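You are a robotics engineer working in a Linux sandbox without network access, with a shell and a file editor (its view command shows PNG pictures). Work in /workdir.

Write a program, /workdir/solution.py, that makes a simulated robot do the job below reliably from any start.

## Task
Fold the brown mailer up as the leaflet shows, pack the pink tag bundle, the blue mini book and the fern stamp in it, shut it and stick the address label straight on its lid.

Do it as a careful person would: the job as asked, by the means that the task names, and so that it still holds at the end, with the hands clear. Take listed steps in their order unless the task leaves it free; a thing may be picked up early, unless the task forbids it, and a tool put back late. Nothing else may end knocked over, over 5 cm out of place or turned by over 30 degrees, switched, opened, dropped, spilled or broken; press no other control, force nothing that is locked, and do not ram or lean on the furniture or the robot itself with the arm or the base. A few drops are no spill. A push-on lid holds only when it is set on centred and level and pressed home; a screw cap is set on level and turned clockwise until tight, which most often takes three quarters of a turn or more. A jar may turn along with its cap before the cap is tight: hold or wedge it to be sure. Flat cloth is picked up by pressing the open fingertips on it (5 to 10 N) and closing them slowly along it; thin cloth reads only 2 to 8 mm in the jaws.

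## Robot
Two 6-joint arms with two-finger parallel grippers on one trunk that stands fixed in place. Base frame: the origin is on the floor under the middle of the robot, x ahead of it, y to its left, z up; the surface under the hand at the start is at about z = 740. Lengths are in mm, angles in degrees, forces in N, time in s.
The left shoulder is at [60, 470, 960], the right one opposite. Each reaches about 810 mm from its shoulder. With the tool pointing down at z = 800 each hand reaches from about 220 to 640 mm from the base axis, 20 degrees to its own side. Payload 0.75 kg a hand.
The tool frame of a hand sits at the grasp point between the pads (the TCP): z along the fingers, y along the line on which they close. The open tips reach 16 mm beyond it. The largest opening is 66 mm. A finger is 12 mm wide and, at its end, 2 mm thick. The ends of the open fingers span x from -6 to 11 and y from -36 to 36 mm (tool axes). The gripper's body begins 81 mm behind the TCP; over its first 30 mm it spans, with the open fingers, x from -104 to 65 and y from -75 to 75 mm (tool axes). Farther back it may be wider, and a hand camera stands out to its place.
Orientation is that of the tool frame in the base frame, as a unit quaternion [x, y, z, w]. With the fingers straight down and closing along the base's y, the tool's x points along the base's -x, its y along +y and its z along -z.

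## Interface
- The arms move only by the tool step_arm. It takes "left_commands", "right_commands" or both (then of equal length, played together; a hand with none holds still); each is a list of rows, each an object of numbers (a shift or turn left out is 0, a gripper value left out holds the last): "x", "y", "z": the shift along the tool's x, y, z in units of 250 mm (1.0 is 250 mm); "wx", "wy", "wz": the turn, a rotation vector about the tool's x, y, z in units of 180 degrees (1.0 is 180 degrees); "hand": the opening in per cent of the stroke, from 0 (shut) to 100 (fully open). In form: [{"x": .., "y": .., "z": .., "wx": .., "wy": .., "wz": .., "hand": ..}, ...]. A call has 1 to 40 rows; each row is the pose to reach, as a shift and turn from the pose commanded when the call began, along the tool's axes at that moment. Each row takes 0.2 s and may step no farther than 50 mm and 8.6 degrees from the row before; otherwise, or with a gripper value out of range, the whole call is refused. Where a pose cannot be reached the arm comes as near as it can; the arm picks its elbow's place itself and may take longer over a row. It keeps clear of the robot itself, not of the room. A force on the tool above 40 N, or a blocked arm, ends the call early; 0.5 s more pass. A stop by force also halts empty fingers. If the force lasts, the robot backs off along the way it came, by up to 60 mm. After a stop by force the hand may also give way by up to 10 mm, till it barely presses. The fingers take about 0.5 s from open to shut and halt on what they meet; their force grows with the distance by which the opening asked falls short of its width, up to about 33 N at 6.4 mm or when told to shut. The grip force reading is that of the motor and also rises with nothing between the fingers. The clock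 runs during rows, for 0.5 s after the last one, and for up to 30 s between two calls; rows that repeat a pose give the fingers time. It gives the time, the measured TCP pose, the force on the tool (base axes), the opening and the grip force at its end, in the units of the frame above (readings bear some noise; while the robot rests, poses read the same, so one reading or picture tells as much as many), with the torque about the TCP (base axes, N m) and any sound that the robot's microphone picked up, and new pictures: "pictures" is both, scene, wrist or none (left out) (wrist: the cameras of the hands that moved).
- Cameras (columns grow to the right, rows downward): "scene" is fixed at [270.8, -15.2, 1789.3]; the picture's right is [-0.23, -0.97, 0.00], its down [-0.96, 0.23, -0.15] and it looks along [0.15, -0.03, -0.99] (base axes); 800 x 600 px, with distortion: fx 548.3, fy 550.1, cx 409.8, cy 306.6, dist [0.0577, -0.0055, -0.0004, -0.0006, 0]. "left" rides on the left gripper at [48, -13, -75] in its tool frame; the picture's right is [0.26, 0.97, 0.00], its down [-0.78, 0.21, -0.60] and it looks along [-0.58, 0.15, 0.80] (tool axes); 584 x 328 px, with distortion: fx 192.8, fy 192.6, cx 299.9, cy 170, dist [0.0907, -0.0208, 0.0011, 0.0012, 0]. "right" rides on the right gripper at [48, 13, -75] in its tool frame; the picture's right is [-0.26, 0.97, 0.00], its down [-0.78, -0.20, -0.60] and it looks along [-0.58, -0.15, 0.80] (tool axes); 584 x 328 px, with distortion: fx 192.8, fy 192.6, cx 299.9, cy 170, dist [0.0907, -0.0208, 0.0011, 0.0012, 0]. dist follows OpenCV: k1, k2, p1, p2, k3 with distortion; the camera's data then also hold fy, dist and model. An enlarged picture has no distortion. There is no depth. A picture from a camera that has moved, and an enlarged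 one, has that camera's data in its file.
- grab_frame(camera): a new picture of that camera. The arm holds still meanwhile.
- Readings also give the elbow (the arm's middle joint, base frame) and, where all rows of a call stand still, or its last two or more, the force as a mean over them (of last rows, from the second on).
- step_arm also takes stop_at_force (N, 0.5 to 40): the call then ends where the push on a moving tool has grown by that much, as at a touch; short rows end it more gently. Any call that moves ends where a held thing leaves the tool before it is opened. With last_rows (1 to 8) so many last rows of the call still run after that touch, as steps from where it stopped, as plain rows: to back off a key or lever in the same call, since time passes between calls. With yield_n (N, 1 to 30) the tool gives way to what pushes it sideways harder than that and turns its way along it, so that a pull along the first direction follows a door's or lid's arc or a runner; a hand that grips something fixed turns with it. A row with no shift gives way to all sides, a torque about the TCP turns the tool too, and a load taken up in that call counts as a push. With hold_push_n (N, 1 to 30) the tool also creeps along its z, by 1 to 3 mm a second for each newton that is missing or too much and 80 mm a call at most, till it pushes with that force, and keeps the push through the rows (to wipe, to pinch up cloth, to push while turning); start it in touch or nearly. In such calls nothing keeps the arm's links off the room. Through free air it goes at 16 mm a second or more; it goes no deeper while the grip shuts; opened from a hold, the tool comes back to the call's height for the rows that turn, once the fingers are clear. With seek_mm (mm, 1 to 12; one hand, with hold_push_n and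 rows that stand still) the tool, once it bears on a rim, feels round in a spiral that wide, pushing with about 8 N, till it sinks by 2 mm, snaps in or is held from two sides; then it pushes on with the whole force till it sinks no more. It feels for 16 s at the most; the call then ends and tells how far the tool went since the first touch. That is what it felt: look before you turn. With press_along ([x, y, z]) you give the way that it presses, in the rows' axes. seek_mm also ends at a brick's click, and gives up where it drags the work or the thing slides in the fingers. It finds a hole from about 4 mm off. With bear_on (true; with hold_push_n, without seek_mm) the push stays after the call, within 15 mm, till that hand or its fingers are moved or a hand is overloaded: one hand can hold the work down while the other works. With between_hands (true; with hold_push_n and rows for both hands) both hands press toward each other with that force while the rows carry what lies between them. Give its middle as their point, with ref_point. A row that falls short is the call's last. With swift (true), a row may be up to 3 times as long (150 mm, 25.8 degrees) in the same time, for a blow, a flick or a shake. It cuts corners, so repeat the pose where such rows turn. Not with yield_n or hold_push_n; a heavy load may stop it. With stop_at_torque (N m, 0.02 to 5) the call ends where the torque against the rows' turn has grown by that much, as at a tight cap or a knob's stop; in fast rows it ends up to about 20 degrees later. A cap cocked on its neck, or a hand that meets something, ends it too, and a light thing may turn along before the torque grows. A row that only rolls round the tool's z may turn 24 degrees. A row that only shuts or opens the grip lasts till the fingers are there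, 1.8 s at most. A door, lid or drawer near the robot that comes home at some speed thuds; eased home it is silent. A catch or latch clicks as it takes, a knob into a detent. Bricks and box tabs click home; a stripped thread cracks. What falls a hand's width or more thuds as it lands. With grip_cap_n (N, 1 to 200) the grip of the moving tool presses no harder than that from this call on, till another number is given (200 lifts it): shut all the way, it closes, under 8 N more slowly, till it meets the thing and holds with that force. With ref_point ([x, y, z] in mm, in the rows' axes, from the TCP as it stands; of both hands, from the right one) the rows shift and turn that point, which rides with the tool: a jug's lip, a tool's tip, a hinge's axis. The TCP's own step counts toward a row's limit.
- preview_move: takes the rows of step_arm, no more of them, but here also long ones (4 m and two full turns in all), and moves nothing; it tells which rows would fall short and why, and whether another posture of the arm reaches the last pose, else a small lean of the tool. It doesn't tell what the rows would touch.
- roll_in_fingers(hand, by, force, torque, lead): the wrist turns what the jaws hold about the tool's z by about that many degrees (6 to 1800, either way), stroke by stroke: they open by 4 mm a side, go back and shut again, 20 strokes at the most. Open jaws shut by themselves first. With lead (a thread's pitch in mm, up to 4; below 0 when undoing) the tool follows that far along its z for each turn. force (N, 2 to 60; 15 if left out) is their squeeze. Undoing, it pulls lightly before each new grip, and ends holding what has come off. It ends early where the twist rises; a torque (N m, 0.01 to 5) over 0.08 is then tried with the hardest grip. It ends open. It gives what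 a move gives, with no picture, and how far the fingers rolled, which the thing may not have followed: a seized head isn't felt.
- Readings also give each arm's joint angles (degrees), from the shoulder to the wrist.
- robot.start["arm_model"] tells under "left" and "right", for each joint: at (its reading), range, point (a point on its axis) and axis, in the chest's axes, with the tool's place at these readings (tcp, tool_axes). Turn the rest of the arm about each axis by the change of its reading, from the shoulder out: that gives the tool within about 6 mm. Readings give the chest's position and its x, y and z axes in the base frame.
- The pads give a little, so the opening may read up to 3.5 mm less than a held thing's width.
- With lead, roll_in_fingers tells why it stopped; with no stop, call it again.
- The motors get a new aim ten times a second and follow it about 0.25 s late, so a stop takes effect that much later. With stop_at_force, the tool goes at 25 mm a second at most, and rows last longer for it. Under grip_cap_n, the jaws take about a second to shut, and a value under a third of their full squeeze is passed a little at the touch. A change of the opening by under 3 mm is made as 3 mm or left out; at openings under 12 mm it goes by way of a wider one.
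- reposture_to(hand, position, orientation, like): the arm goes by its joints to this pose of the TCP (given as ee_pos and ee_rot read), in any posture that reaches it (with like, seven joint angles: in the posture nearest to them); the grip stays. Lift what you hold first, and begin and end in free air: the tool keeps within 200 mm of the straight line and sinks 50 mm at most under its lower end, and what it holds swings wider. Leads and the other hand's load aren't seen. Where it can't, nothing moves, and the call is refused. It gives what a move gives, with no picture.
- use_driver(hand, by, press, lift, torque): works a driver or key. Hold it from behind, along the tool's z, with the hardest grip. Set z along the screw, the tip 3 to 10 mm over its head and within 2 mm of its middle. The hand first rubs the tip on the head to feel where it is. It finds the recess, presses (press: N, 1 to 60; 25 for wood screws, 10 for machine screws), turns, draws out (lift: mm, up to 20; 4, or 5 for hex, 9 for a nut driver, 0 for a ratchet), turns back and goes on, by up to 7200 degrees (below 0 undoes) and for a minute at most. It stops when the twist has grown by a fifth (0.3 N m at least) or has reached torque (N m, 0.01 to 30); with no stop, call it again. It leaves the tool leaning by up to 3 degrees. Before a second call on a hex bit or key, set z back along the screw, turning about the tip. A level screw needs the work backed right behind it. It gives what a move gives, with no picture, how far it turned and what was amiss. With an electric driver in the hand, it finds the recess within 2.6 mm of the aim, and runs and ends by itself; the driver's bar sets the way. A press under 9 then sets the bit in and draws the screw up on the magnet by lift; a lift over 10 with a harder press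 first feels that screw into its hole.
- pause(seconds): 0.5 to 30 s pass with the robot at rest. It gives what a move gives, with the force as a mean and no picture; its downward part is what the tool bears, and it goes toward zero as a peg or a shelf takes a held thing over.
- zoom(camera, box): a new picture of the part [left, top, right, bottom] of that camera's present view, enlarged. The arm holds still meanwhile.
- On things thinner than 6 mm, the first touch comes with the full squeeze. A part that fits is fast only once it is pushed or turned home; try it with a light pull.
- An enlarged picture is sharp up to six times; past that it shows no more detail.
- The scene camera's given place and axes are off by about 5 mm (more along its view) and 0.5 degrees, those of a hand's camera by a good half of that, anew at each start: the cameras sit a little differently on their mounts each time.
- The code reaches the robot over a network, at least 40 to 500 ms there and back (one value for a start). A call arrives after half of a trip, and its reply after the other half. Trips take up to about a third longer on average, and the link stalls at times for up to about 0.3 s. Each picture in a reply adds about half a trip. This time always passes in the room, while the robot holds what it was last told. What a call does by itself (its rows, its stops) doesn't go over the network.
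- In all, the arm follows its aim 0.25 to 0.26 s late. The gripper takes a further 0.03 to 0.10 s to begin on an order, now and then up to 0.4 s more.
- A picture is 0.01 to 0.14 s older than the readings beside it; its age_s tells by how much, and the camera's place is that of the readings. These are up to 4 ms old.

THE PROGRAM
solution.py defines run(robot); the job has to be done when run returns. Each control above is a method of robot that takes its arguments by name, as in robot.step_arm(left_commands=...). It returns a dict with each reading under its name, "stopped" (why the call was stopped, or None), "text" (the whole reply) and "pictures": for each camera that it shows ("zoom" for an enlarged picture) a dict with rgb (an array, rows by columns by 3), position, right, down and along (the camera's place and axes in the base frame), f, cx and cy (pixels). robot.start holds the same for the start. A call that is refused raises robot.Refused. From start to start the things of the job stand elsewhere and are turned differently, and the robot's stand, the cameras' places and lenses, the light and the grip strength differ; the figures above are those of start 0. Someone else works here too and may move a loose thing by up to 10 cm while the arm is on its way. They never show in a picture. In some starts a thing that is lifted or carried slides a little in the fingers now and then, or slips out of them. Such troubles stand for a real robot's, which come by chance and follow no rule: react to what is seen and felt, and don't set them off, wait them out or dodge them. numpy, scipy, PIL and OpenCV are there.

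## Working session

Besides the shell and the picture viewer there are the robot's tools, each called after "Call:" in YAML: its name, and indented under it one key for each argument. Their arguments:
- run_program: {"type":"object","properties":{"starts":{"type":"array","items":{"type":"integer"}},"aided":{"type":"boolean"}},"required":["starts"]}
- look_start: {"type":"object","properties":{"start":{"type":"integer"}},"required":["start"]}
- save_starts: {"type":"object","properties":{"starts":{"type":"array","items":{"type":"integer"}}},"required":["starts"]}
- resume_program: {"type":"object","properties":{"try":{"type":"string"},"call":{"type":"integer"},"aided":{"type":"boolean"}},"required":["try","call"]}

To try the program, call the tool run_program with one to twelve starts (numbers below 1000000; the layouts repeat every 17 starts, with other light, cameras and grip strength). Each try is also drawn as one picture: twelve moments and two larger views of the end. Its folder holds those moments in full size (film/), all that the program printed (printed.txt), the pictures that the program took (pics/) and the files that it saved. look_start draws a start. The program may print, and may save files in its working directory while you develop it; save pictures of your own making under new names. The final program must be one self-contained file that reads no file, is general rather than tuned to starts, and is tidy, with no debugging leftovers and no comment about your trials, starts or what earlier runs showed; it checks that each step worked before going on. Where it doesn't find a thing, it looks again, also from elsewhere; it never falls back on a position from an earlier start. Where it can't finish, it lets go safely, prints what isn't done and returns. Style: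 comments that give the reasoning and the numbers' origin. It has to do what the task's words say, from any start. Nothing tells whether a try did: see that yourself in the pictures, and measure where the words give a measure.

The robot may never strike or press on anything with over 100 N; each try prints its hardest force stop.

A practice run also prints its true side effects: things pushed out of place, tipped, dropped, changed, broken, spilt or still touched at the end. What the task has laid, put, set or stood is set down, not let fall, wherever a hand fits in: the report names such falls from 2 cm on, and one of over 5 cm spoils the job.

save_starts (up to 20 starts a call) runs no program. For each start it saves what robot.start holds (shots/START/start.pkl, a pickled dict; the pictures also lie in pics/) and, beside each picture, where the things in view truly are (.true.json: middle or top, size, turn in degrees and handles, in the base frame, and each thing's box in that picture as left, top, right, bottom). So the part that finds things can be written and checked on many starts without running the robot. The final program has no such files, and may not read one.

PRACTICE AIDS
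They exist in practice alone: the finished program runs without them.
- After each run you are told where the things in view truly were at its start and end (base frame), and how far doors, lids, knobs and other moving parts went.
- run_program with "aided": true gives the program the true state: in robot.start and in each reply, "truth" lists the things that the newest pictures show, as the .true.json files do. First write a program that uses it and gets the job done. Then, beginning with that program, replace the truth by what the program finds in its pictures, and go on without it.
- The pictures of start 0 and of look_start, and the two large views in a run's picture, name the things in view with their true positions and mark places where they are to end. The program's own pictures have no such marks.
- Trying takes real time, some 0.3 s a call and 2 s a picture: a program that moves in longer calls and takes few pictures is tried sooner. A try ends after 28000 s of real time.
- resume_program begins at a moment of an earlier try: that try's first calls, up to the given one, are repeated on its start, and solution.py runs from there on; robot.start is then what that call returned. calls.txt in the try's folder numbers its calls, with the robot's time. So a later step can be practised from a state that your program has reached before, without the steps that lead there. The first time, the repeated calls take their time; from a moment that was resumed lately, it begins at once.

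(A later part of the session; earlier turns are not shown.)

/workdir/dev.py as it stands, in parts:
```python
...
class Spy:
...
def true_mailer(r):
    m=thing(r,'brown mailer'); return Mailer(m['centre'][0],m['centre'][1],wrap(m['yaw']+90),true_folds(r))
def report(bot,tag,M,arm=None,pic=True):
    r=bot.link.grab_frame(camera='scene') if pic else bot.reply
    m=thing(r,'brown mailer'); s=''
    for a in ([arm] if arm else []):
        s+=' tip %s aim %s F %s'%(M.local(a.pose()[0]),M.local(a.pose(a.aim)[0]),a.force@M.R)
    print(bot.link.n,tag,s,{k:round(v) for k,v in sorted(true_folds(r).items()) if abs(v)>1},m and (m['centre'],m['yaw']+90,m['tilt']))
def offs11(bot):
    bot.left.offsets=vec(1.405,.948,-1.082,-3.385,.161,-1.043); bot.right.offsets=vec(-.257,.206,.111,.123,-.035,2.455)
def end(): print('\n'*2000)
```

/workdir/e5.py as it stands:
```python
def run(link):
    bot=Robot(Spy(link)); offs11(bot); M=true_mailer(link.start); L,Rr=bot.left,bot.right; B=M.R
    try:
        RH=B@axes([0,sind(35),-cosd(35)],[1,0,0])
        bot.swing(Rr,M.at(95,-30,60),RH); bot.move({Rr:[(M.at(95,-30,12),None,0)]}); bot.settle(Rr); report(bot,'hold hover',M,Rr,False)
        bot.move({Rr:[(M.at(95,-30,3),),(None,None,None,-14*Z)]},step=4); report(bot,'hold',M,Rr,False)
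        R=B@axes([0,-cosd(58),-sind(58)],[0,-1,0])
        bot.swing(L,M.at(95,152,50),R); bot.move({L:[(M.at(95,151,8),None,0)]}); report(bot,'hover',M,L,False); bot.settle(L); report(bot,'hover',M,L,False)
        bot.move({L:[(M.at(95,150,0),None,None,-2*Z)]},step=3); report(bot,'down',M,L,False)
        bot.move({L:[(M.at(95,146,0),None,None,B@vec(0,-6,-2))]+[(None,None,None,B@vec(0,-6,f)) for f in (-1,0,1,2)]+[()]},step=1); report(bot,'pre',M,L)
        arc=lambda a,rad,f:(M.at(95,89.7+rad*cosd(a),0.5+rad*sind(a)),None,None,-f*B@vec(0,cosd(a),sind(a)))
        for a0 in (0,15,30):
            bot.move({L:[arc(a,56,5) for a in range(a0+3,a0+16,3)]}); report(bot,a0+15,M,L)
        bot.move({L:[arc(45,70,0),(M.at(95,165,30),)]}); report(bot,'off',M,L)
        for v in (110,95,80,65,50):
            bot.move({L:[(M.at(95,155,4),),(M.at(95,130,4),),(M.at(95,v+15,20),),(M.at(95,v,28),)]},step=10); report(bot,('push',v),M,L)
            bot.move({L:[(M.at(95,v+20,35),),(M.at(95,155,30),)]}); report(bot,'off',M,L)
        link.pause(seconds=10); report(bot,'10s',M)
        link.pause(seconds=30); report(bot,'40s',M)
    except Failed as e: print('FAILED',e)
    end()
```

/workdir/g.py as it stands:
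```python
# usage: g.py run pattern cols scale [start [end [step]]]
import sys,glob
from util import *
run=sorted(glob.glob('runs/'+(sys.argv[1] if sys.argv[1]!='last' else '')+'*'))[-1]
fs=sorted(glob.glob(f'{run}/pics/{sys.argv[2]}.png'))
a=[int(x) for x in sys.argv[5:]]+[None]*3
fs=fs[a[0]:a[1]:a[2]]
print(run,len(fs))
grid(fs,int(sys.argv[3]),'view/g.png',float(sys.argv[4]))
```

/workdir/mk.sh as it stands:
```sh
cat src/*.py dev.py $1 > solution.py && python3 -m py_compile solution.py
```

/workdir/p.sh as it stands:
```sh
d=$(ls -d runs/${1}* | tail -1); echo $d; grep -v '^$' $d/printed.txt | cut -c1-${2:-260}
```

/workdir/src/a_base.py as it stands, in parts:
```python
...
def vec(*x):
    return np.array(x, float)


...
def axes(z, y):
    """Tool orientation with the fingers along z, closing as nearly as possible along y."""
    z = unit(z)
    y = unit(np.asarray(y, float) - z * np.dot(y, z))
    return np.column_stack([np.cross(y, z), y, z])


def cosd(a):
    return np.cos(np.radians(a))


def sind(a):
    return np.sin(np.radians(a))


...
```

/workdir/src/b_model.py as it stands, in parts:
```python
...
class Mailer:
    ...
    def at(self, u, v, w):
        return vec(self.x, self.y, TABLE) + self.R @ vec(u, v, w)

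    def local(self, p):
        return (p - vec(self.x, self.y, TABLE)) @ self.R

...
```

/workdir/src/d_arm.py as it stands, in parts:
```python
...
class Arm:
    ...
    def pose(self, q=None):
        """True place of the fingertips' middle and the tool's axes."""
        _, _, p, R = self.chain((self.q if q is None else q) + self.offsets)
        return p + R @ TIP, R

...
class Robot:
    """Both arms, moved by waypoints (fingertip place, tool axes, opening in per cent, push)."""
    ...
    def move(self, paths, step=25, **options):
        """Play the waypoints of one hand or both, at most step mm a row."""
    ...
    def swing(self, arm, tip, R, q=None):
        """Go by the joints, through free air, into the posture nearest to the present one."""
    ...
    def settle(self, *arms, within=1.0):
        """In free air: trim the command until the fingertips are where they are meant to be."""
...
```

View /workdir/start0/pics/000_scene.png

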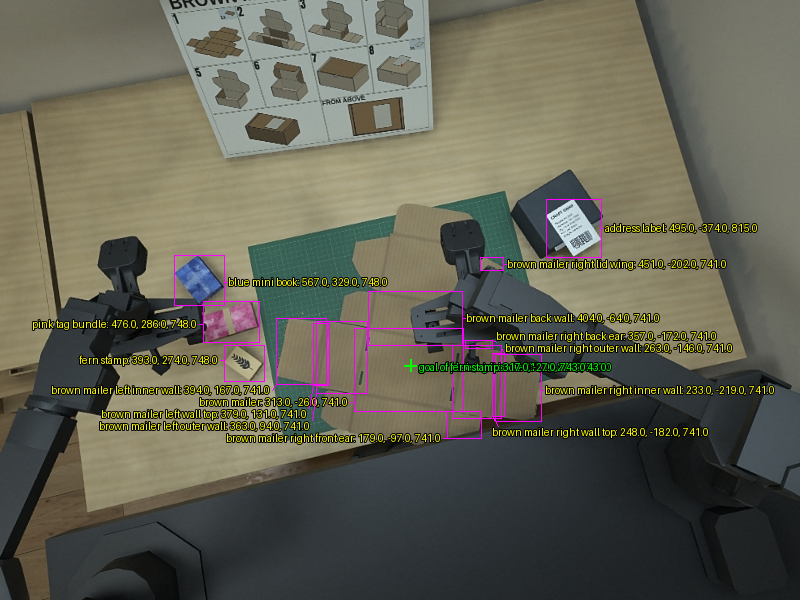

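```bash
cd /workdir && cat > e7.py <<'EOF'
def run(link):
    bot=Robot(Spy(link)); offs11(bot); M=true_mailer(link.start); L,Rr=bot.left,bot.right; B=M.R
    try:
        RH=B@axes([0,sind(35),-cosd(35)],[1,0,0])
        bot.swing(Rr,M.at(95,-30,60),RH); bot.move({Rr:[(M.at(95,-30,12),None,0)]}); bot.settle(Rr)
        bot.move({Rr:[(M.at(95,-30,3),),(None,None,None,-14*Z)]},step=4); report(bot,'hold',M,Rr,False)
        R=B@axes([0,-cosd(65),-sind(65)],[0,1,0])
        F=lambda u,v,w:M.at(u,v,w)-R@vec(0,33,0)
        def rep(t):
            print('   finger',M.local(L.pose()[0]+L.pose()[1]@vec(0,33,0)),end=' '); report(bot,t,M,L)
        bot.swing(L,F(95,152,50),R); bot.move({L:[(F(95,151,8),None,100)]}); bot.settle(L)
        bot.move({L:[(F(95,150,0),None,None,-2*Z)]},step=3); rep('down')
        bot.move({L:[(F(95,146,0),None,None,B@vec(0,-6,-2))]+[(None,None,None,B@vec(0,-6,f)) for f in (-1,0,1,2)]+[()]},step=1); rep('pre')
        link.grab_frame(camera='left')
        arc=lambda a,rad,f:(F(95,89.7+rad*cosd(a),0.5+rad*sind(a)),None,None,-f*B@vec(0,cosd(a),sind(a)))
        for a0 in (0,6,12,18,24):
            bot.move({L:[arc(a,56,5) for a in range(a0+2,a0+7,2)]}); rep(a0+6); link.grab_frame(camera='left')
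        bot.move({L:[arc(30,56,0),(F(95,155,30),)]}); rep('off')
    except Failed as e: print('FAILED',e)
    end()
EOF
sh mk.sh e7.py
```

```text
(no output)
```

Call:
run_program:
  starts: [11]
  aided: true

```text
start 11: the program ran to its end; ended at 22 s after 29 calls; force stops 0; side effects: parcel back is still touched; picture: runs/011_start11/film.png
truly, at the start (base frame, mm): brown mailer middle [289.0, -8.0, 741.0], turned -91.0 degrees; pink tag bundle middle [397.0, 358.0, 748.0], turned -95.0 degrees; brown mailer inside top [293.0, -8.0, 743.0], turned -91.0 degrees; blue mini book middle [518.0, 405.0, 748.0], turned 115.0 degrees; fern stamp middle [317.0, 384.0, 748.0], turned 22.0 degrees; address label middle [415.0, -287.0, 815.0], turned -93.0 degrees; brown mailer left inner wall middle [291.0, 202.0, 741.0], turned to 0.0 degrees (shut 90.0, open 0.0); brown mailer left wall top middle [290.0, 162.0, 741.0], turned to 0.0 degrees (shut 90.0, open 0.0); brown mailer front wall middle [191.0, -7.0, 741.0], turned to 0.0 degrees (shut 90.0, open 0.0); brown mailer back wall middle [387.0, -9.0, 741.0], turned to -0.0 degrees (shut 90.0, open 0.0); brown mailer right outer wall middle [287.0, -138.0, 741.0], turned to 0.0 degrees (shut 90.0, open 0.0); brown mailer left outer wall middle [290.0, 122.0, 741.0], turned to 0.0 degrees (shut 90.0, open 0.0); brown mailer right front ear middle [191.0, -124.0, 741.0], turned to -0.0 degrees (shut 90.0, open 0.0); brown mailer right back ear middle [384.0, -126.0, 741.0], turned to 0.0 degrees (shut 90.0, open 0.0); brown mailer left front ear middle [193.0, 111.0, 741.0], turned to -0.0 degrees (shut 90.0, open 0.0); brown mailer left back ear middle [386.0, 109.0, 741.0],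 turned to 0.0 degrees (shut 90.0, open 0.0)
truly, at the end (base frame, mm): brown mailer middle [289.0, -8.0, 742.0], turned -91.0 degrees; pink tag bundle middle [397.0, 358.0, 748.0], turned -95.0 degrees; brown mailer inside top [293.0, -8.0, 743.0], turned -91.0 degrees; blue mini book middle [518.0, 405.0, 748.0], turned 115.0 degrees; fern stamp middle [317.0, 384.0, 748.0], turned 22.0 degrees; address label middle [415.0, -287.0, 815.0], turned -93.0 degrees; brown mailer back wall middle [387.0, -9.0, 741.0], turned to -0.0 degrees (shut 90.0, open 0.0); brown mailer left back ear middle [387.0, 109.0, 746.0], turned to 9.0 degrees (shut 90.0, open 0.0); brown mailer right back ear middle [384.0, -126.0, 742.0], turned to 0.0 degrees (shut 90.0, open 0.0); brown mailer lid middle [483.0, -10.0, 741.0], turned to 0.0 degrees (shut 90.0, open 0.0); brown mailer left outer wall middle [290.0, 122.0, 742.0], turned to 0.0 degrees (shut 90.0, open 0.0); brown mailer left lid wing middle [484.0, 100.0, 742.0], turned to 0.0 degrees (shut 90.0, open 0.0); brown mailer left wall top middle [290.0, 162.0, 742.0], turned to -0.0 degrees (shut 90.0, open 0.0); brown mailer right lid wing middle [482.0, -119.0, 742.0], turned to 0.0 degrees (shut 90.0, open 0.0); brown mailer right outer wall middle [288.0, -138.0, 742.0], turned to 0.0 degrees (shut 90.0, open 0.0); brown mailer left inner wall middle [291.0, 201.0, 742.0], turned to -0.0 degrees (shut 90.0, open 0.0)
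truly, parts that move: brown mailer left inner wall turns from 90 (shut) to 0 (open) degrees: 0 at the start, 0 to 0 on the way, -0 at the end; brown mailer left wall top turns from 90 (shut) to 0 (open) degrees: 0 at the start, 0 to 0 on the way, -0 at the end; brown mailer front wall turns from 90 (shut) to 0 (open) degrees: 0 at the start, 0 to 0 on the way, 0 at the end; brown mailer back wall turns from 90 (shut) to 0 (open) degrees: -0 at the start, -0 to -0 on the way, -0 at the end; brown mailer right outer wall turns from 90 (shut) to 0 (open) degrees: 0 at the start, 0 to 0 on the way, 0 at the end; brown mailer left outer wall turns from 90 (shut) to 0 (open) degrees: 0 at the start, 0 to 0 on the way, 0 at the end; brown mailer right front ear turns from 90 (shut) to 0 (open) degrees: -0 at the start, -0 to -0 on the way, -0 at the end; brown mailer right back ear turns from 90 (shut) to 0 (open) degrees: 0 at the start, 0 to 0 on the way, 0 at the end
} ([289.0, -8.0, 742.0], -1.0, 0)
   finger [ 94.6 142.   21.5] 19 24  tip [ 95.  112.1  35.5] aim [ 95.  111.   37.2] F [ 0.4  8.7 -3. ] {'back ear L': 22} ([289.0, -8.0, 742.0], -1.0, 0)
   finger [ 94.2 139.8  26.4] 21 30  tip [ 94.4 109.8  40.3] aim [ 95.  108.3  42.4] F [ 0.3  7.6 -1.8] {'back ear L': 29} ([289.0, -8.0, 742.0], -1.0, 0)
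   finger [ 96.  154.9  29.3] 23 off  tip [ 96.  125.   43.3] aim [ 95.  125.1  43.9] F [ 5.9 -4.7 -3. ] {'back ear L': 9} ([289.0, -8.0, 742.0], -1.0, 0)
```

```bash
cd /workdir && sh p.sh; python3 g.py last '*left*' 3 0.9
```

```text
runs/011_start11
3 hold  tip [ 96.1 -29.5   3.3] aim [ 95. -30.   3.] F [-2.5 -1.5 18.6] {} ([289.0, -7.0, 742.0], -1.0, 0)
   finger [ 94.4 150.9  -1. ] 9 down  tip [ 94.3 121.   12.9] aim [ 95.  120.1  13.9] F [-3.8  3.5  5.7] {} ([289.0, -7.0, 742.0], -1.0, 0)
   finger [ 94.  146.3  -0.8] 11 pre  tip [ 94.4 116.4  13.1] aim [ 95.  116.1  13.9] F [-5.  16.1  4.5] {} ([289.0, -8.0, 742.0], -1.0, 0)
   finger [ 94.1 146.1   4. ] 13 6  tip [ 94.6 116.2  17.9] aim [ 95.  115.5  20.3] F [ 0.8  9.1 -4.8] {'back ear L': 5} ([289.0, -8.0, 742.0], -1.0, 0)
   finger [ 94.6 145.7  10.1] 15 12  tip [ 95.1 115.9  24.1] aim [ 95.  114.6  26.1] F [ 1.7  7.6 -3.9] {'back ear L': 11} ([289.0, -8.0, 742.0], -1.0, 0)
   finger [ 94.6 144.2  15.3] 17 18  tip [ 95.  114.3  29.2] aim [ 95.  113.1  31.8] F [ 1.8  8.4 -3.8] {'back ear L': 16} ([289.0, -8.0, 742.0], -1.0, 0)
   finger [ 94.6 142.   21.5] 19 24  tip [ 95.  112.1  35.5] aim [ 95.  111.   37.2] F [ 0.4  8.7 -3. ] {'back ear L': 22} ([289.0, -8.0, 742.0], -1.0, 0)
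   finger [ 94.2 139.8  26.4] 21 30  tip [ 94.4 109.8  40.3] aim [ 95.  108.3  42.4] F [ 0.3  7.6 -1.8] {'back ear L': 29} ([289.0, -8.0, 742.0], -1.0, 0)
   finger [ 96.  154.9  29.3] 23 off  tip [ 96.  125.   43.3] aim [ 95.  125.1  43.9] F [ 5.9 -4.7 -3. ] {'back ear L': 9} ([289.0, -8.0, 742.0], -1.0, 0)
runs/011_start11 7
```

View /workdir/view/g.png

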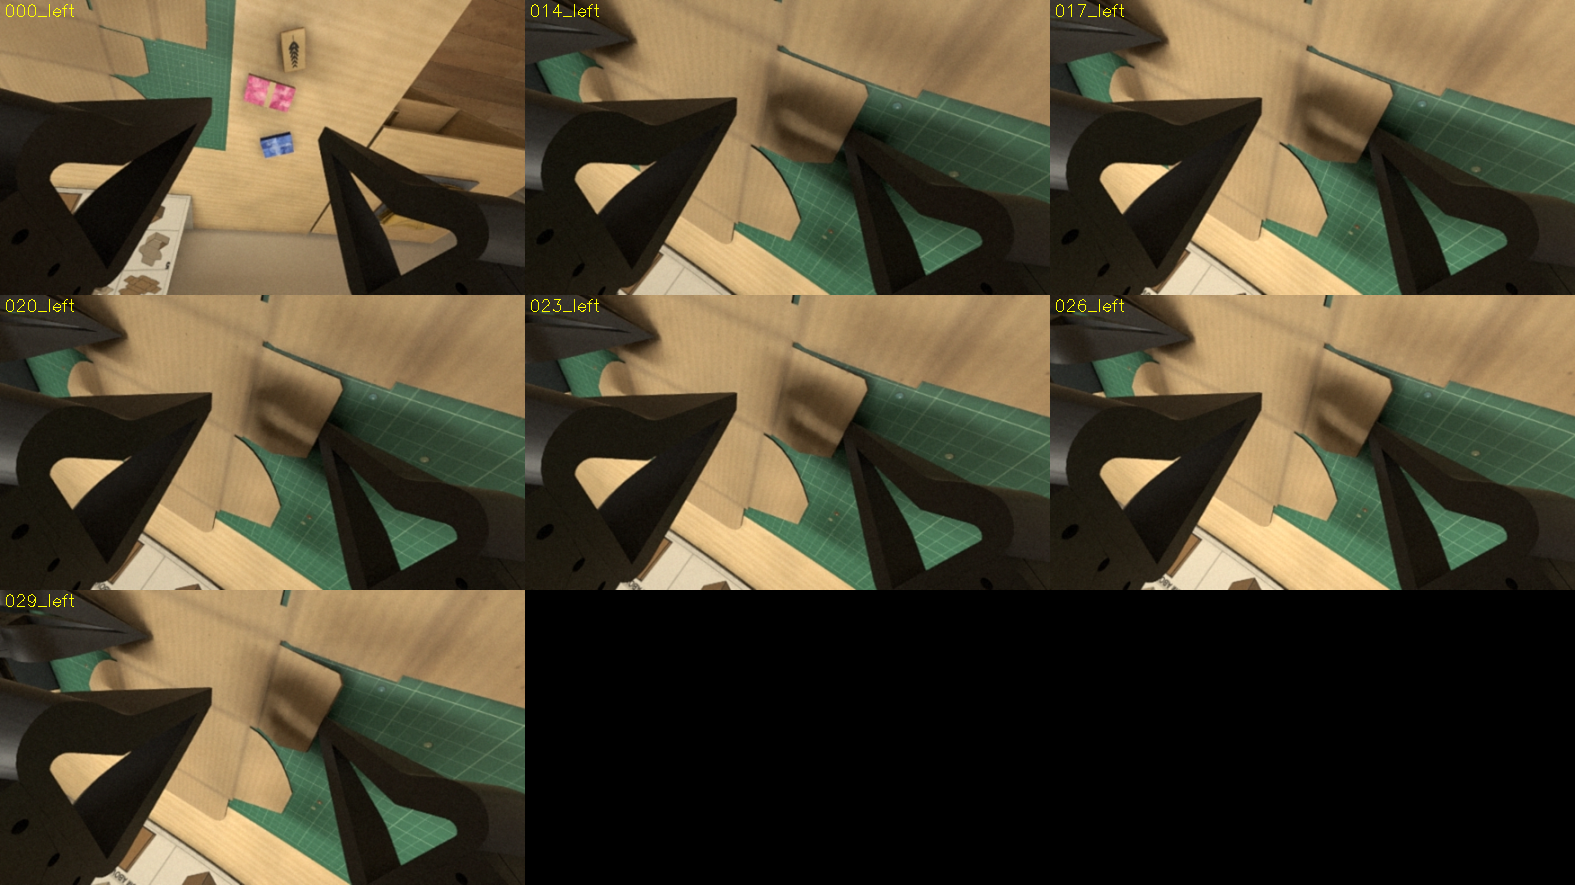

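```bash
cd /workdir; sed -i 's/def end(): print(.*/def end(): print(("."+"\\n")*1+"\\n"*4000+".")/' dev.py; tail -1 dev.py
```

```text
def end(): print(("."+"\n")*1+"\n"*4000+".")
```

```bash
cd /workdir && cat > e8.py <<'EOF'
def run(link):
    bot=Robot(Spy(link)); offs11(bot); M=true_mailer(link.start); L,Rr=bot.left,bot.right; B=M.R
    try:
        RH=B@axes([0,sind(35),-cosd(35)],[1,0,0])
        bot.swing(Rr,M.at(20,-40,60),RH); bot.move({Rr:[(M.at(20,-40,12),None,0)]}); bot.settle(Rr)
        bot.move({Rr:[(M.at(20,-40,3),),(None,None,None,-14*Z)]},step=4); report(bot,'hold',M,Rr,False)
        R=B@axes([0,-cosd(65),-sind(65)],[0,1,0])
        F=lambda u,v,w:M.at(u,v,w)-R@vec(0,33,0)
        def rep(t): report(bot,t,M,L)
        def hook(u,piv,rad,top):
            e=piv+rad
            bot.move({L:[(F(u,e+5,50),R,100),(F(u,e+4.5,8),None,100)]}); bot.settle(L)
            bot.move({L:[(F(u,e+3.5,0),None,None,-2*Z)]},step=3)
            bot.move({L:[(F(u,e-.5,0),None,None,B@vec(0,-5,-2))]+[(None,None,None,B@vec(0,-5,f)) for f in (-1,0,1,2)]+[()]},step=1); rep('pre')
        bot.swing(L,F(95,152,50),R); hook(95,89.7,56.8,30)
        arc=lambda a,rad,f:(F(95,89.7+rad*cosd(a),0.5+rad*sind(a)),None,None,-f*B@vec(0,cosd(a),sind(a)))
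        bot.move({L:[arc(a,56,4) for a in range(3,46,3)]}); rep(45)
        bot.move({L:[arc(45,56,0),(F(95,155,45),)]}); rep('off')
        R2=B@axes([0,-cosd(55),-sind(55)],[1,0,0])
        bot.move({L:[(M.at(95,175,45),R2,0),(M.at(95,160,8),),(M.at(95,135,8),)]})
        for a in (60,90,110,130,150):
            p=lambda a,r=40:M.at(95,89.7+r*cosd(a)+4*sind(a),1.5+r*sind(a)-4*cosd(a))
            bot.move({L:[(p(b),) for b in range(20,a+1,10)]},step=10); rep(('push',a))
            bot.move({L:[(p(b),) for b in range(a,19,-10)]},step=10); rep('off')
        link.pause(seconds=10); report(bot,'10s',M)
        link.pause(seconds=30); report(bot,'40s',M)
        bot.move({L:[(M.at(95,175,60),)]})
        hook(0,173.1,70.3,30)
        for w in (10,20,35,50):
            v=243-w*w/160
            bot.move({L:[(F(0,v,w),None,None,B@vec(0,-3,0))]},step=3); rep(w)
        bot.move({L:[(None,None,None,0*Z),(F(0,260,50),)]}); rep('off')
    except Failed as e: print('FAILED',e)
    end()
EOF
sh mk.sh e8.py
```

```text
(no output)
```

Call:
run_program:
  starts: [11]
  aided: true

```text
start 11: the program ran to its end; ended at 111 s after 56 calls; force stops 0; side effects: parcel is still touched; picture: runs/012_start11/film.png
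truly, at the start (base frame, mm): brown mailer middle [289.0, -8.0, 741.0], turned -91.0 degrees; pink tag bundle middle [397.0, 358.0, 748.0], turned -95.0 degrees; brown mailer inside top [293.0, -8.0, 743.0], turned -91.0 degrees; blue mini book middle [518.0, 405.0, 748.0], turned 115.0 degrees; fern stamp middle [317.0, 384.0, 748.0], turned 22.0 degrees; address label middle [415.0, -287.0, 815.0], turned -93.0 degrees; brown mailer left inner wall middle [291.0, 202.0, 741.0], turned to 0.0 degrees (shut 90.0, open 0.0); brown mailer left wall top middle [290.0, 162.0, 741.0], turned to 0.0 degrees (shut 90.0, open 0.0); brown mailer front wall middle [191.0, -7.0, 741.0], turned to 0.0 degrees (shut 90.0, open 0.0); brown mailer back wall middle [387.0, -9.0, 741.0], turned to -0.0 degrees (shut 90.0, open 0.0); brown mailer right outer wall middle [287.0, -138.0, 741.0], turned to 0.0 degrees (shut 90.0, open 0.0); brown mailer left outer wall middle [290.0, 122.0, 741.0], turned to 0.0 degrees (shut 90.0, open 0.0); brown mailer right front ear middle [191.0, -124.0, 741.0], turned to -0.0 degrees (shut 90.0, open 0.0); brown mailer right back ear middle [384.0, -126.0, 741.0], turned to 0.0 degrees (shut 90.0, open 0.0); brown mailer left front ear middle [193.0, 111.0, 741.0], turned to -0.0 degrees (shut 90.0, open 0.0); brown mailer left back ear middle [386.0, 109.0, 741.0], turned to 0.0 degrees (shut 90.0, open 0.0)
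truly, at the end (base frame, mm): brown mailer middle [289.0, -8.0, 741.0], turned -91.0 degrees; pink tag bundle middle [397.0, 358.0, 748.0], turned -95.0 degrees; brown mailer inside top [293.0, -8.0, 743.0], turned -91.0 degrees; blue mini book middle [518.0, 405.0, 748.0], turned 115.0 degrees; fern stamp middle [317.0, 384.0, 748.0], turned 22.0 degrees; address label middle [415.0, -287.0, 815.0], turned -93.0 degrees; brown mailer left inner wall middle [293.0, 201.0, 746.0], turned to 1.5 degrees (shut 90.0, open 0.0); brown mailer right outer wall middle [287.0, -138.0, 742.0], turned to 0.0 degrees (shut 90.0, open 0.0); brown mailer back wall middle [387.0, -10.0, 741.0], turned to 0.0 degrees (shut 90.0, open 0.0); brown mailer right back ear middle [384.0, -127.0, 742.0], turned to 0.0 degrees (shut 90.0, open 0.0); brown mailer left wall top middle [292.0, 162.0, 742.0], turned to 4.4 degrees (shut 90.0, open 0.0); brown mailer right wall top middle [287.0, -178.0, 742.0], turned to -0.0 degrees (shut 90.0, open 0.0); brown mailer front wall middle [192.0, -6.0, 742.0], turned to 0.0 degrees (shut 90.0, open 0.0); brown mailer left outer wall middle [291.0, 122.0, 742.0], turned to 0.0 degrees (shut 90.0, open 0.0); brown mailer right front ear middle [191.0, -124.0, 742.0], turned to 0.0 degrees (shut 90.0, open 0.0); brown mailer right inner wall middle [286.0, -217.0, 742.0], turned to -0.0 degrees (shut 90.0, open 0.0)
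truly, parts that move: brown mailer left inner wall turns from 90 (shut) to 0 (open) degrees: 0 at the start, 0 to 16.3 on the way, 1.5 at the end; brown mailer left wall top turns from 90 (shut) to 0 (open) degrees: 0 at the start, 0 to 21.1 on the way, 4.4 at the end; brown mailer front wall turns from 90 (shut) to 0 (open) degrees: 0 at the start, 0 to 0 on the way, 0 at the end; brown mailer back wall turns from 90 (shut) to 0 (open) degrees: -0 at the start, -0 to -0 on the way, 0 at the end; brown mailer right outer wall turns from 90 (shut) to 0 (open) degrees: 0 at the start, 0 to 0 on the way, 0 at the end; brown mailer left outer wall turns from 90 (shut) to 0 (open) degrees: 0 at the start, 0 to 3 on the way, 0 at the end; brown mailer right front ear turns from 90 (shut) to 0 (open) degrees: -0 at the start, -0 to -0 on the way, 0 at the end; brown mailer right back ear turns from 90 (shut) to 0 (open) degrees: 0 at the start, 0 to 0 on the way, 0 at the end






































































































































































































































































































































































































































































































































































































































































































































































































































































































































































































































































































































































































































































































































































































































































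



























































































































































































































































































































































































































































































































































































































































































































































































































































































































































































































































































































.
```

```bash
cd /workdir && sh p.sh
```

```text
runs/012_start11
3 hold  tip [ 21.4 -39.9   3.3] aim [ 20. -40.   3.] F [-4.1 -4.  18.7] {} ([289.0, -7.0, 741.0], -1.0, 0)
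11 pre  tip [ 94.7 116.2  13.3] aim [ 95.  116.1  13.9] F [-2.3 12.7  2.7] {} ([289.0, -8.0, 741.0], -1.0, 0)
13 45  tip [88.2 93.7 53.2] aim [95.  99.4 54. ] F [-0.1  0.5 -3.7] {'back ear L': 4} ([289.0, -8.0, 741.0], -1.0, 0)
15 off  tip [ 96.3 125.1  58.8] aim [ 95.  125.1  58.9] F [ 5.9 -4.5 -3.1] {'back ear L': 4} ([289.0, -8.0, 741.0], -1.0, 0)
18 ('push', 60)  tip [ 95.3 114.4  34.6] aim [ 95.  113.2  34.1] F [-0.3  1.7 -3.5] {'back ear L': 4} ([289.0, -8.0, 741.0], -1.0, 0)
20 off  tip [ 95.5 130.7   9.4] aim [ 95.  128.7  11.4] F [-0.1 -0.5  1.4] {'back ear L': 4} ([289.0, -8.0, 741.0], -1.0, 0)
22 ('push', 90)  tip [94.2 94.3 41.5] aim [95.  93.7 41.5] F [-4.2  3.6  2.3] {'back ear L': 4} ([289.0, -8.0, 741.0], -1.0, 0)
24 off  tip [ 94.4 129.9   9.9] aim [ 95.  128.7  11.4] F [ 0.9 -1.1  1.8] {'back ear L': 4} ([289.0, -8.0, 741.0], -1.0, 0)
26 ('push', 110)  tip [96.  81.  40.3] aim [95.  79.8 40.5] F [-4.6  4.2  1.9] {'back ear L': 4} ([289.0, -8.0, 741.0], -1.0, 0)
28 off  tip [ 94.6 129.1  11.3] aim [ 95.  128.7  11.4] F [ 0.5 -1.2  2.5] {'back ear L': 4} ([289.0, -8.0, 741.0], -1.0, 0)
30 ('push', 130)  tip [96.2 68.1 34.9] aim [95.  67.1 34.7] F [-4.2  4.6  2.2] {'back ear L': 4} ([289.0, -8.0, 741.0], -1.0, 0)
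32 off  tip [ 95.2 129.1  10.9] aim [ 95.  128.7  11.4] F [ 1.1 -1.6  2. ] {'back ear L': 4} ([289.0, -8.0, 741.0], -1.0, 0)
34 ('push', 150)  tip [96.4 58.3 25.5] aim [95.  57.1 25. ] F [-4.7  3.6  1.8] {'back ear L': 4} ([289.0, -8.0, 741.0], -1.0, 0)
36 off  tip [ 95.3 129.3  11.3] aim [ 95.  128.7  11.4] F [ 0.6 -1.4  3.3] {'back ear L': 4} ([289.0, -8.0, 741.0], -1.0, 0)
37 10s  {'back ear L': 4} ([289.0, -8.0, 741.0], -1.0, 0)
38 40s  {'back ear L': 4} ([289.0, -8.0, 741.0], -1.0, 0)
44 pre  tip [ -0.6 212.9  13.4] aim [ -0.  213.   13.9] F [-3.8  9.9  1.8] {} ([289.0, -8.0, 741.0], -1.0, 0)
46 10  tip [ -1.2 212.6  22.5] aim [  0.  212.5  23.9] F [ 1.   6.2 -3.4] {'inner L': 2, 'outer L': 2, 'top L': 2} ([289.0, -8.0, 741.0], -1.0, 0)
48 20  tip [ -0.4 211.   33.6] aim [  0.  210.6  33.9] F [-0.4  5.2 -4.8] {'inner L': 4, 'outer L': 3, 'top L': 5} ([289.0, -8.0, 741.0], -1.0, 0)
50 35  tip [ -0.3 206.1  49. ] aim [  0.  205.4  48.9] F [ 0.6  5.3 -2.9] {'inner L': 10, 'outer L': 3, 'top L': 11} ([289.0, -8.0, 741.0], -1.0, 0)
52 50  tip [ -0.9 196.5  64.9] aim [ -0.  197.5  63.9] F [-1.   6.1 -1.9] {'inner L': 16, 'outer L': 2, 'top L': 21} ([289.0, -8.0, 741.0], -1.0, 0)
54 off  tip [ -1.3 228.4  63.7] aim [ -0.  230.1  63.9] F [ 3.4 -3.1 -2.8] {'inner L': 2, 'top L': 4} ([289.0, -8.0, 741.0], -1.0, 0)
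.
.
```

```bash
cd /workdir && sed -i 's/def end(): print(.*/def end(): print("\\n"*2000)/' dev.py && python3 - <<'EOF'
s=open('e8.py').read()
s=s.replace("""        bot.move({L:[arc(a,56,4) for a in range(3,46,3)]}); rep(45)
""","""        for a0 in (0,15,30):
            bot.move({L:[arc(a,56,7) for a in range(a0+3,a0+16,3)]}); rep(a0+15)
""")
s=s.replace("for w in (10,20,35,50):\n            v=243-w*w/160","for w,v in ((10,243),(20,241),(35,236),(50,227),(65,210),(75,190),(80,170),(80,150)):")
s=s.replace("B@vec(0,-3,0))]},step=3)","B@vec(0,-6,0)*np.sqrt(max(0,1-(w/85)**2))-Z*w/85*4)]},step=3)").replace("(F(0,260,50),)]}); rep('off')","(F(0,150,110),),(F(0,260,110),)]}); rep('off')")
open('e8.py','w').write(s)
EOF
sh mk.sh e8.py
```

```text
(no output)
```

Call:
run_program:
  starts: [11]
  aided: true

```text
start 11: the program ran to its end; ended at 125 s after 70 calls; force stops 0; side effects: parcel is still touched; picture: runs/013_start11/film.png
truly, at the start (base frame, mm): brown mailer middle [289.0, -8.0, 741.0], turned -91.0 degrees; pink tag bundle middle [397.0, 358.0, 748.0], turned -95.0 degrees; brown mailer inside top [293.0, -8.0, 743.0], turned -91.0 degrees; blue mini book middle [518.0, 405.0, 748.0], turned 115.0 degrees; fern stamp middle [317.0, 384.0, 748.0], turned 22.0 degrees; address label middle [415.0, -287.0, 815.0], turned -93.0 degrees; brown mailer left inner wall middle [291.0, 202.0, 741.0], turned to 0.0 degrees (shut 90.0, open 0.0); brown mailer left wall top middle [290.0, 162.0, 741.0], turned to 0.0 degrees (shut 90.0, open 0.0); brown mailer front wall middle [191.0, -7.0, 741.0], turned to 0.0 degrees (shut 90.0, open 0.0); brown mailer back wall middle [387.0, -9.0, 741.0], turned to -0.0 degrees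 (shut 90.0, open 0.0); brown mailer right outer wall middle [287.0, -138.0, 741.0], turned to 0.0 degrees (shut 90.0, open 0.0); brown mailer left outer wall middle [290.0, 122.0, 741.0], turned to 0.0 degrees (shut 90.0, open 0.0); brown mailer right front ear middle [191.0, -124.0, 741.0], turned to -0.0 degrees (shut 90.0, open 0.0); brown mailer right back ear middle [384.0, -126.0, 741.0], turned to 0.0 degrees (shut 90.0, open 0.0); brown mailer left front ear middle [193.0, 111.0, 741.0], turned to -0.0 degrees (shut 90.0, open 0.0); brown mailer left back ear middle [386.0, 109.0, 741.0], turned to 0.0 degrees (shut 90.0, open 0.0)
truly, at the end (base frame, mm): brown mailer middle [293.0, -8.0, 741.0], turned -93.0 degrees; pink tag bundle middle [397.0, 358.0, 748.0], turned -95.0 degrees; brown mailer inside top [297.0, -8.0, 743.0], turned -93.0 degrees; blue mini book middle [518.0, 405.0, 748.0], turned 115.0 degrees; fern stamp middle [317.0, 384.0, 748.0], turned 22.0 degrees; address label middle [415.0, -287.0, 815.0], turned -93.0 degrees; brown mailer right outer wall middle [286.0, -138.0, 741.0], turned to 0.0 degrees (shut 90.0, open 0.0); brown mailer back wall middle [391.0, -13.0, 741.0], turned to 0.0 degrees (shut 90.0, open 0.0); brown mailer right back ear middle [383.0, -130.0, 742.0], turned to 0.0 degrees (shut 90.0, open 0.0); brown mailer right wall top middle [284.0, -177.0, 742.0], turned to -0.0 degrees (shut 90.0, open 0.0); brown mailer front wall middle [195.0, -3.0, 742.0], turned to 0.0 degrees (shut 90.0, open 0.0); brown mailer right front ear middle [190.0, -120.0, 742.0], turned to 0.0 degrees (shut 90.0, open 0.0); brown mailer left inner wall middle [303.0, 201.0, 742.0], turned to -0.3 degrees (shut 90.0, open 0.0);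 brown mailer left wall top middle [301.0, 162.0, 742.0], turned to -0.5 degrees (shut 90.0, open 0.0); brown mailer right inner wall middle [282.0, -217.0, 742.0], turned to 0.0 degrees (shut 90.0, open 0.0); brown mailer left back ear middle [394.0, 86.0, 768.0], turned to 71.8 degrees (shut 90.0, open 0.0)
truly, parts that move: brown mailer left inner wall turns from 90 (shut) to 0 (open) degrees: 0 at the start, -0.3 to 14.6 on the way, -0.3 at the end; brown mailer left wall top turns from 90 (shut) to 0 (open) degrees: 0 at the start, -0.5 to 14.1 on the way, -0.5 at the end; brown mailer front wall turns from 90 (shut) to 0 (open) degrees: 0 at the start, 0 to 0 on the way, 0 at the end; brown mailer back wall turns from 90 (shut) to 0 (open) degrees: -0 at the start, -0 to -0 on the way, 0 at the end; brown mailer right outer wall turns from 90 (shut) to 0 (open) degrees: 0 at the start, 0 to 0 on the way, 0 at the end; brown mailer left outer wall turns from 90 (shut) to 0 (open) degrees: 0 at the start, 0 to 0.4 on the way, 0.4 at the end; brown mailer right front ear turns from 90 (shut) to 0 (open) degrees: -0 at the start, -0 to -0 on the way, 0 at the end; brown mailer right back ear turns from 90 (shut) to 0 (open) degrees: 0 at the start, 0 to 0 on the way, 0 at the end
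 0.5 -4.6] {} ([293.0, -8.0, 741.0], -3.0, 0)
62 75  tip [ -5.2 156.8  86.6] aim [ -0.  160.1  88.9] F [-3.8  3.6 -0.4] {} ([293.0, -8.0, 741.0], -3.0, 0)
64 80  tip [ -5.3 138.5  90.6] aim [ -0.  140.1  93.9] F [-2.8  4.5  0.7] {} ([293.0, -8.0, 741.0], -3.0, 0)
66 80  tip [ -4.6 118.6  90.8] aim [ -0.  120.1  93.9] F [-3.   3.8  0.5] {} ([293.0, -8.0, 741.0], -3.0, 0)
68 off  tip [  0.1 228.2 124.6] aim [ -0.  230.1 123.9] F [ 3.9 -3.4 -2.6] {'back ear L': 72} ([293.0, -8.0, 741.0], -3.0, 0)
```

```bash
cd /workdir && sh p.sh
```

```text
runs/013_start11
4 hold  tip [ 21.  -39.2   3.8] aim [ 20. -40.   3.] F [-3.1 -4.3 19.9] {} ([289.0, -7.0, 741.0], -1.0, 0)
11 pre  tip [ 95.7 116.5  13.4] aim [ 95.  116.1  13.9] F [-4.6 13.7  2.3] {} ([289.0, -7.0, 741.0], -1.0, 0)
13 15  tip [ 96.4 115.   27.5] aim [ 95.  113.9  28.9] F [ 1.6 10.4 -2.8] {'back ear L': 15} ([289.0, -7.0, 741.0], -1.0, 0)
15 30  tip [ 96.  108.4  42.5] aim [ 95.  108.3  42.4] F [ 0.4 10.4  0.3] {'back ear L': 31} ([289.0, -7.0, 741.0], -1.0, 0)
17 45  tip [96.  98.3 56.1] aim [95.  99.4 54. ] F [1.6 6.7 0.4] {'back ear L': 48} ([289.0, -8.0, 741.0], -1.0, 0)
19 off  tip [ 96.1 125.3  59.2] aim [ 95.  125.1  58.9] F [ 4.9 -4.1 -2.8] {'back ear L': 20} ([289.0, -7.0, 741.0], -1.0, 0)
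22 ('push', 60)  tip [101.9 117.4  35.8] aim [ 95.  113.2  34.1] F [ 1.2  2.7 -4.3] {'back ear L': 59} ([292.0, -8.0, 741.0], -3.0, 0)
24 off  tip [103.  139.3   9.5] aim [ 95.  128.7  11.4] F [0.5 3.4 5.5] {'back ear L': 25} ([292.0, -8.0, 741.0], -3.0, 0)
26 ('push', 90)  tip [95.5 95.5 40.2] aim [95.  93.7 41.5] F [-4.6  5.1  1.7] {'back ear L': 85} ([292.0, -8.0, 741.0], -3.0, 0)
28 off  tip [ 94.4 128.8  10.5] aim [ 95.  128.7  11.4] F [ 1.4 -1.2  2.8] {'back ear L': 41} ([292.0, -8.0, 741.0], -3.0, 0)
30 ('push', 110)  tip [96.5 82.  38.6] aim [95.  79.8 40.5] F [-4.5  4.7  2. ] {'back ear L': 103} ([292.0, -8.0, 741.0], -3.0, 0)
32 off  tip [ 94.3 128.6  10. ] aim [ 95.  128.7  11.4] F [ 1.3 -0.6  0.5] {'back ear L': 51} ([292.0, -8.0, 741.0], -3.0, 0)
34 ('push', 130)  tip [96.3 68.8 33.7] aim [95.  67.1 34.7] F [-3.9  5.4  1.8] {'back ear L': 122} ([292.0, -8.0, 741.0], -3.0, 0)
36 off  tip [ 95.1 127.9  10.9] aim [ 95.  128.7  11.4] F [ 0.2 -1.9  1.8] {'back ear L': 61} ([292.0, -8.0, 741.0], -3.0, 0)
38 ('push', 150)  tip [96.4 58.  24.7] aim [95.  57.1 25. ] F [-3.3  4.1  3. ] {'back ear L': 141} ([292.0, -8.0, 741.0], -3.0, 0)
40 off  tip [ 94.6 128.   11.3] aim [ 95.  128.7  11.4] F [ 0.5 -0.9  2.5] {'back ear L': 72} ([292.0, -8.0, 741.0], -3.0, 0)
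41 10s  {'back ear L': 72} ([292.0, -8.0, 741.0], -3.0, 0)
42 40s  {'back ear L': 72} ([292.0, -8.0, 741.0], -3.0, 0)
50 pre  tip [  1.3 213.5  14. ] aim [ -0.  213.   13.9] F [-2.9 14.4  7.8] {} ([292.0, -8.0, 741.0], -3.0, 0)
52 10  tip [  1.2 213.   23.1] aim [  0.  213.1  23.9] F [ 2.5 10.  -3.7] {'inner L': 4, 'top L': 4} ([292.0, -8.0, 741.0], -3.0, 0)
54 20  tip [  1.3 210.6  34.8] aim [  0.  211.1  33.9] F [ 1.4  9.9 -2.6] {'inner L': 8, 'top L': 8} ([293.0, -8.0, 741.0], -3.0, 0)
56 35  tip [  1.2 205.   50. ] aim [  0.  206.1  48.9] F [ 1.2  9.  -1.7] {'inner L': 15, 'top L': 14} ([293.0, -8.0, 741.0], -3.0, 0)
58 50  tip [ -5.3 188.8  65.7] aim [ -0.  197.1  63.9] F [-0.6  1.9 -4.1] {} ([293.0, -8.0, 741.0], -3.0, 0)
60 65  tip [ -5.2 173.7  79.8] aim [ -0.  180.1  79. ] F [ 0.4  0.5 -4.6] {} ([293.0, -8.0, 741.0], -3.0, 0)
62 75  tip [ -5.2 156.8  86.6] aim [ -0.  160.1  88.9] F [-3.8  3.6 -0.4] {} ([293.0, -8.0, 741.0], -3.0, 0)
64 80  tip [ -5.3 138.5  90.6] aim [ -0.  140.1  93.9] F [-2.8  4.5  0.7] {} ([293.0, -8.0, 741.0], -3.0, 0)
66 80  tip [ -4.6 118.6  90.8] aim [ -0.  120.1  93.9] F [-3.   3.8  0.5] {} ([293.0, -8.0, 741.0], -3.0, 0)
68 off  tip [  0.1 228.2 124.6] aim [ -0.  230.1 123.9] F [ 3.9 -3.4 -2.6] {'back ear L': 72} ([293.0, -8.0, 741.0], -3.0, 0)
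```

```bash
cd /workdir
ls runs/013_start11/film; python3 -c "
import cv2
im=cv2.imread('runs/013_start11/film.png'); print(im.shape)"
```

```text
00_0s.png
01_15s.png
02_20s.png
03_30s.png
04_38s.png
05_47s.png
06_64s.png
07_95s.png
08_107s.png
09_114s.png
10_120s.png
11_125s.png
(1000, 1280, 3)
```

View /workdir/runs/013_start11/film.png

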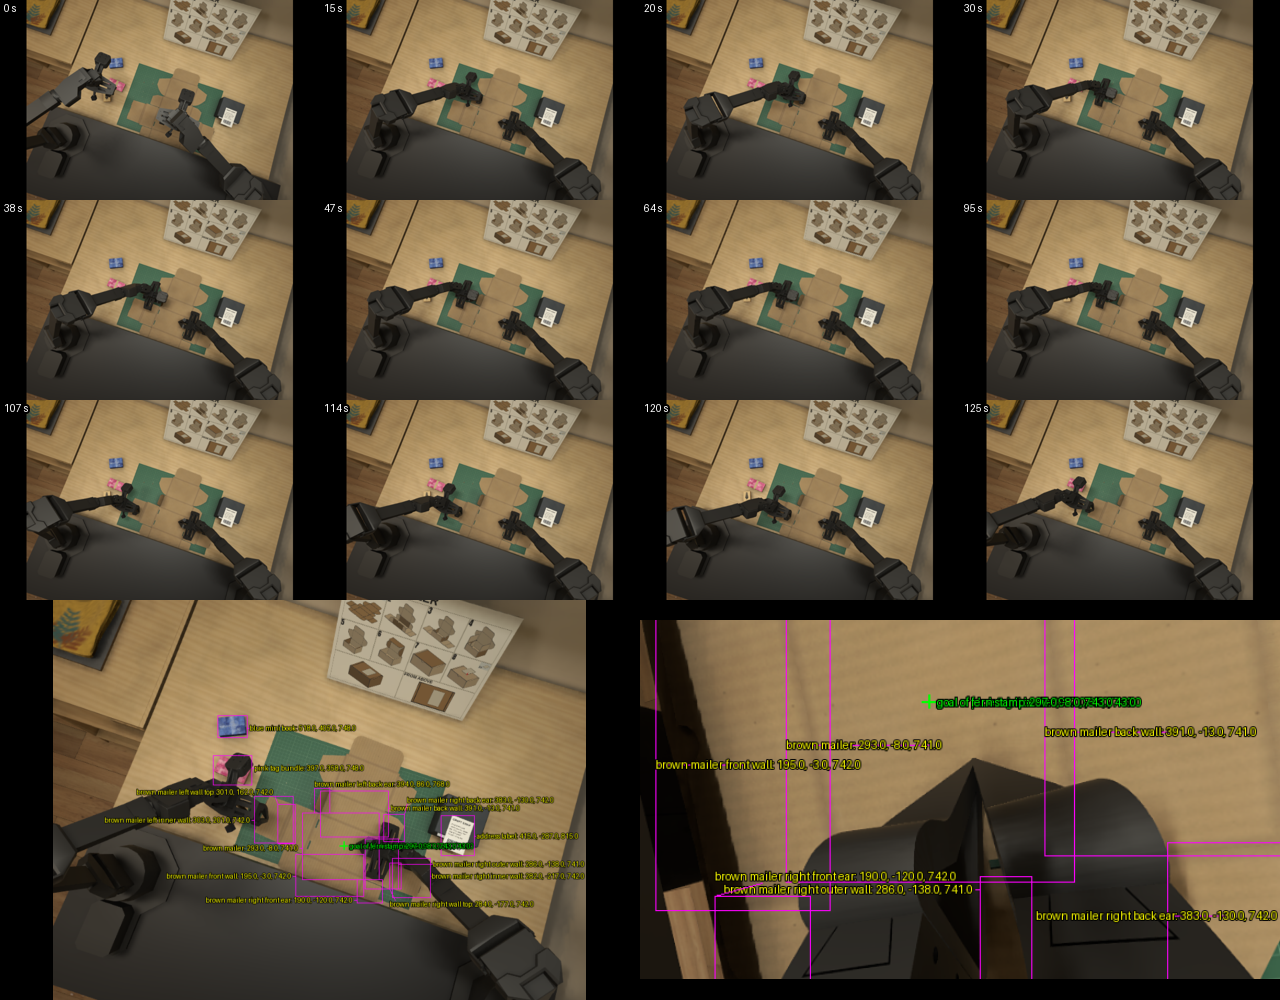

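```bash
cd /workdir && sed -n '/^def run/,$p' runs/007_start11/solution.py; python3 - <<'EOF'
import pickle,numpy as np
S=pickle.load(open('shots/11/start.pkl','rb'))
print(S.keys()); print({k:(v if k!='rgb' else v.shape) for k,v in S['pictures']['left'].items()})
m=S['arm_model']['left']
for k in m: print(k,m[k])
EOF
cat runs/013_start11/pics/000_scene.json; ls runs/013_start11/pics | head
```

```text
def run(robot):
    b=Bot(robot)
    rng=np.random.default_rng(0)
    b.rep('right',[250,-520,1100],DOWN)
    for h,sg in (('left',1),('right',-1)):
        for k in range(14):
            t=np.radians(rng.uniform(40,90)); az=rng.uniform(-60,30)*sg
            R=rot([0,0,1],az)@frame([0,-sg*np.cos(t),-np.sin(t)],[0,-sg,0]); R=R@rot([0,0,1],rng.choice([0,90,180])*1.0+(180 if sg<0 else 0))
            P=A(rng.uniform(260,420),sg*rng.uniform(-20,200),rng.uniform(830,900))
            try: b.rep(h,P,R)
            except robot.Refused as e: print('ref',e); continue
            b.go(**{h:[(None,None)]},pictures='wrist')
            for j in range(5):
                d=rng.normal(size=3); d=unit(d)*rng.choice([3,8,20,30]); 
                b.go(**{h:[(P+d,R)]})
        b.rep(h,[250,sg*520,1100],DOWN)
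    savelog()
    print('\n'*2000)
dict_keys(['stopped', 'text', 't', 'left_ee_pos', 'left_ee_rot', 'left_contact_force', 'left_wrist_torque', 'left_gripper_width', 'left_grasp_force', 'left_joint angles', 'left_elbow', 'right_ee_pos', 'right_ee_rot', 'right_contact_force', 'right_wrist_torque', 'right_gripper_width', 'right_grasp_force', 'right_joint angles', 'right_elbow', 'chest position', 'chest axes', 'pictures', 'arm_model'])
{'position': array([ 278.4,  309.7, 1100.8]), 'right': array([-0.257 ,  0.9663,  0.0147]), 'down': array([0.7855, 0.2   , 0.5855]), 'along': array([ 0.5629,  0.162 , -0.8105]), 'f': 192.8, 'cx': 299.9, 'cy': 170.0, 'fy': 192.6, 'dist': array([ 0.0907, -0.0208,  0.0011,  0.0012,  0.    ]), 'model': 'radial', 'age_s': 0.038, 'rgb': (328, 584, 3)}
at [28.75, -9.37, 0.0, 107.15, -0.03, 83.4, 28.66]
range [[-175.0, 175.0], [-104.0, 70.0], [0.0, 0.0], [2.0, 178.0], [-175.0, 175.0], [-105.0, 126.0], [-175.0, 175.0]]
point [[60.0, 470.0, -48.0], [60.0, 470.0, 0.0], [60.0, 470.0, 0.0], [68.7, 465.2, 305.7], [242.4, 369.9, 278.6], [329.3, 322.3, 265.1], [327.4, 323.4, 160.4]]
axis [[0.0, 0.0, -1.0], [0.481, 0.8767, 0.0], [0.0, 0.0, 0.0], [0.481, 0.8767, 0.0], [-0.8687, 0.4765, 0.1354], [0.481, 0.8767, 0.0005], [0.0178, -0.0104, 0.9998]]
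slides [False, False, False, False, False, False, False]
tcp [325.8, 324.3, 65.4]
tool_axes [[-0.9999, 0.0007, 0.017], [0.0008, 0.9999, 0.0104], [-0.017, 0.0104, -0.9998]]
{"position": [253.5, 31.2, 1816.8], "right": [0.3166, -0.9486, 0.0], "down": [-0.9397, -0.3136, -0.1366], "along": [0.1296, 0.0432, -0.9906], "f": 561.7, "cx": 409.8, "cy": 306.6, "fy": 563.5, "dist": [0.0577, -0.0055, -0.0004, -0.0006, 0], "model": "radial", "age_s": 0.121}000_left.json
000_left.png
000_right.json
000_right.png
000_scene.json
000_scene.png
013_scene.json
013_scene.png
015_scene.json
015_scene.png
```

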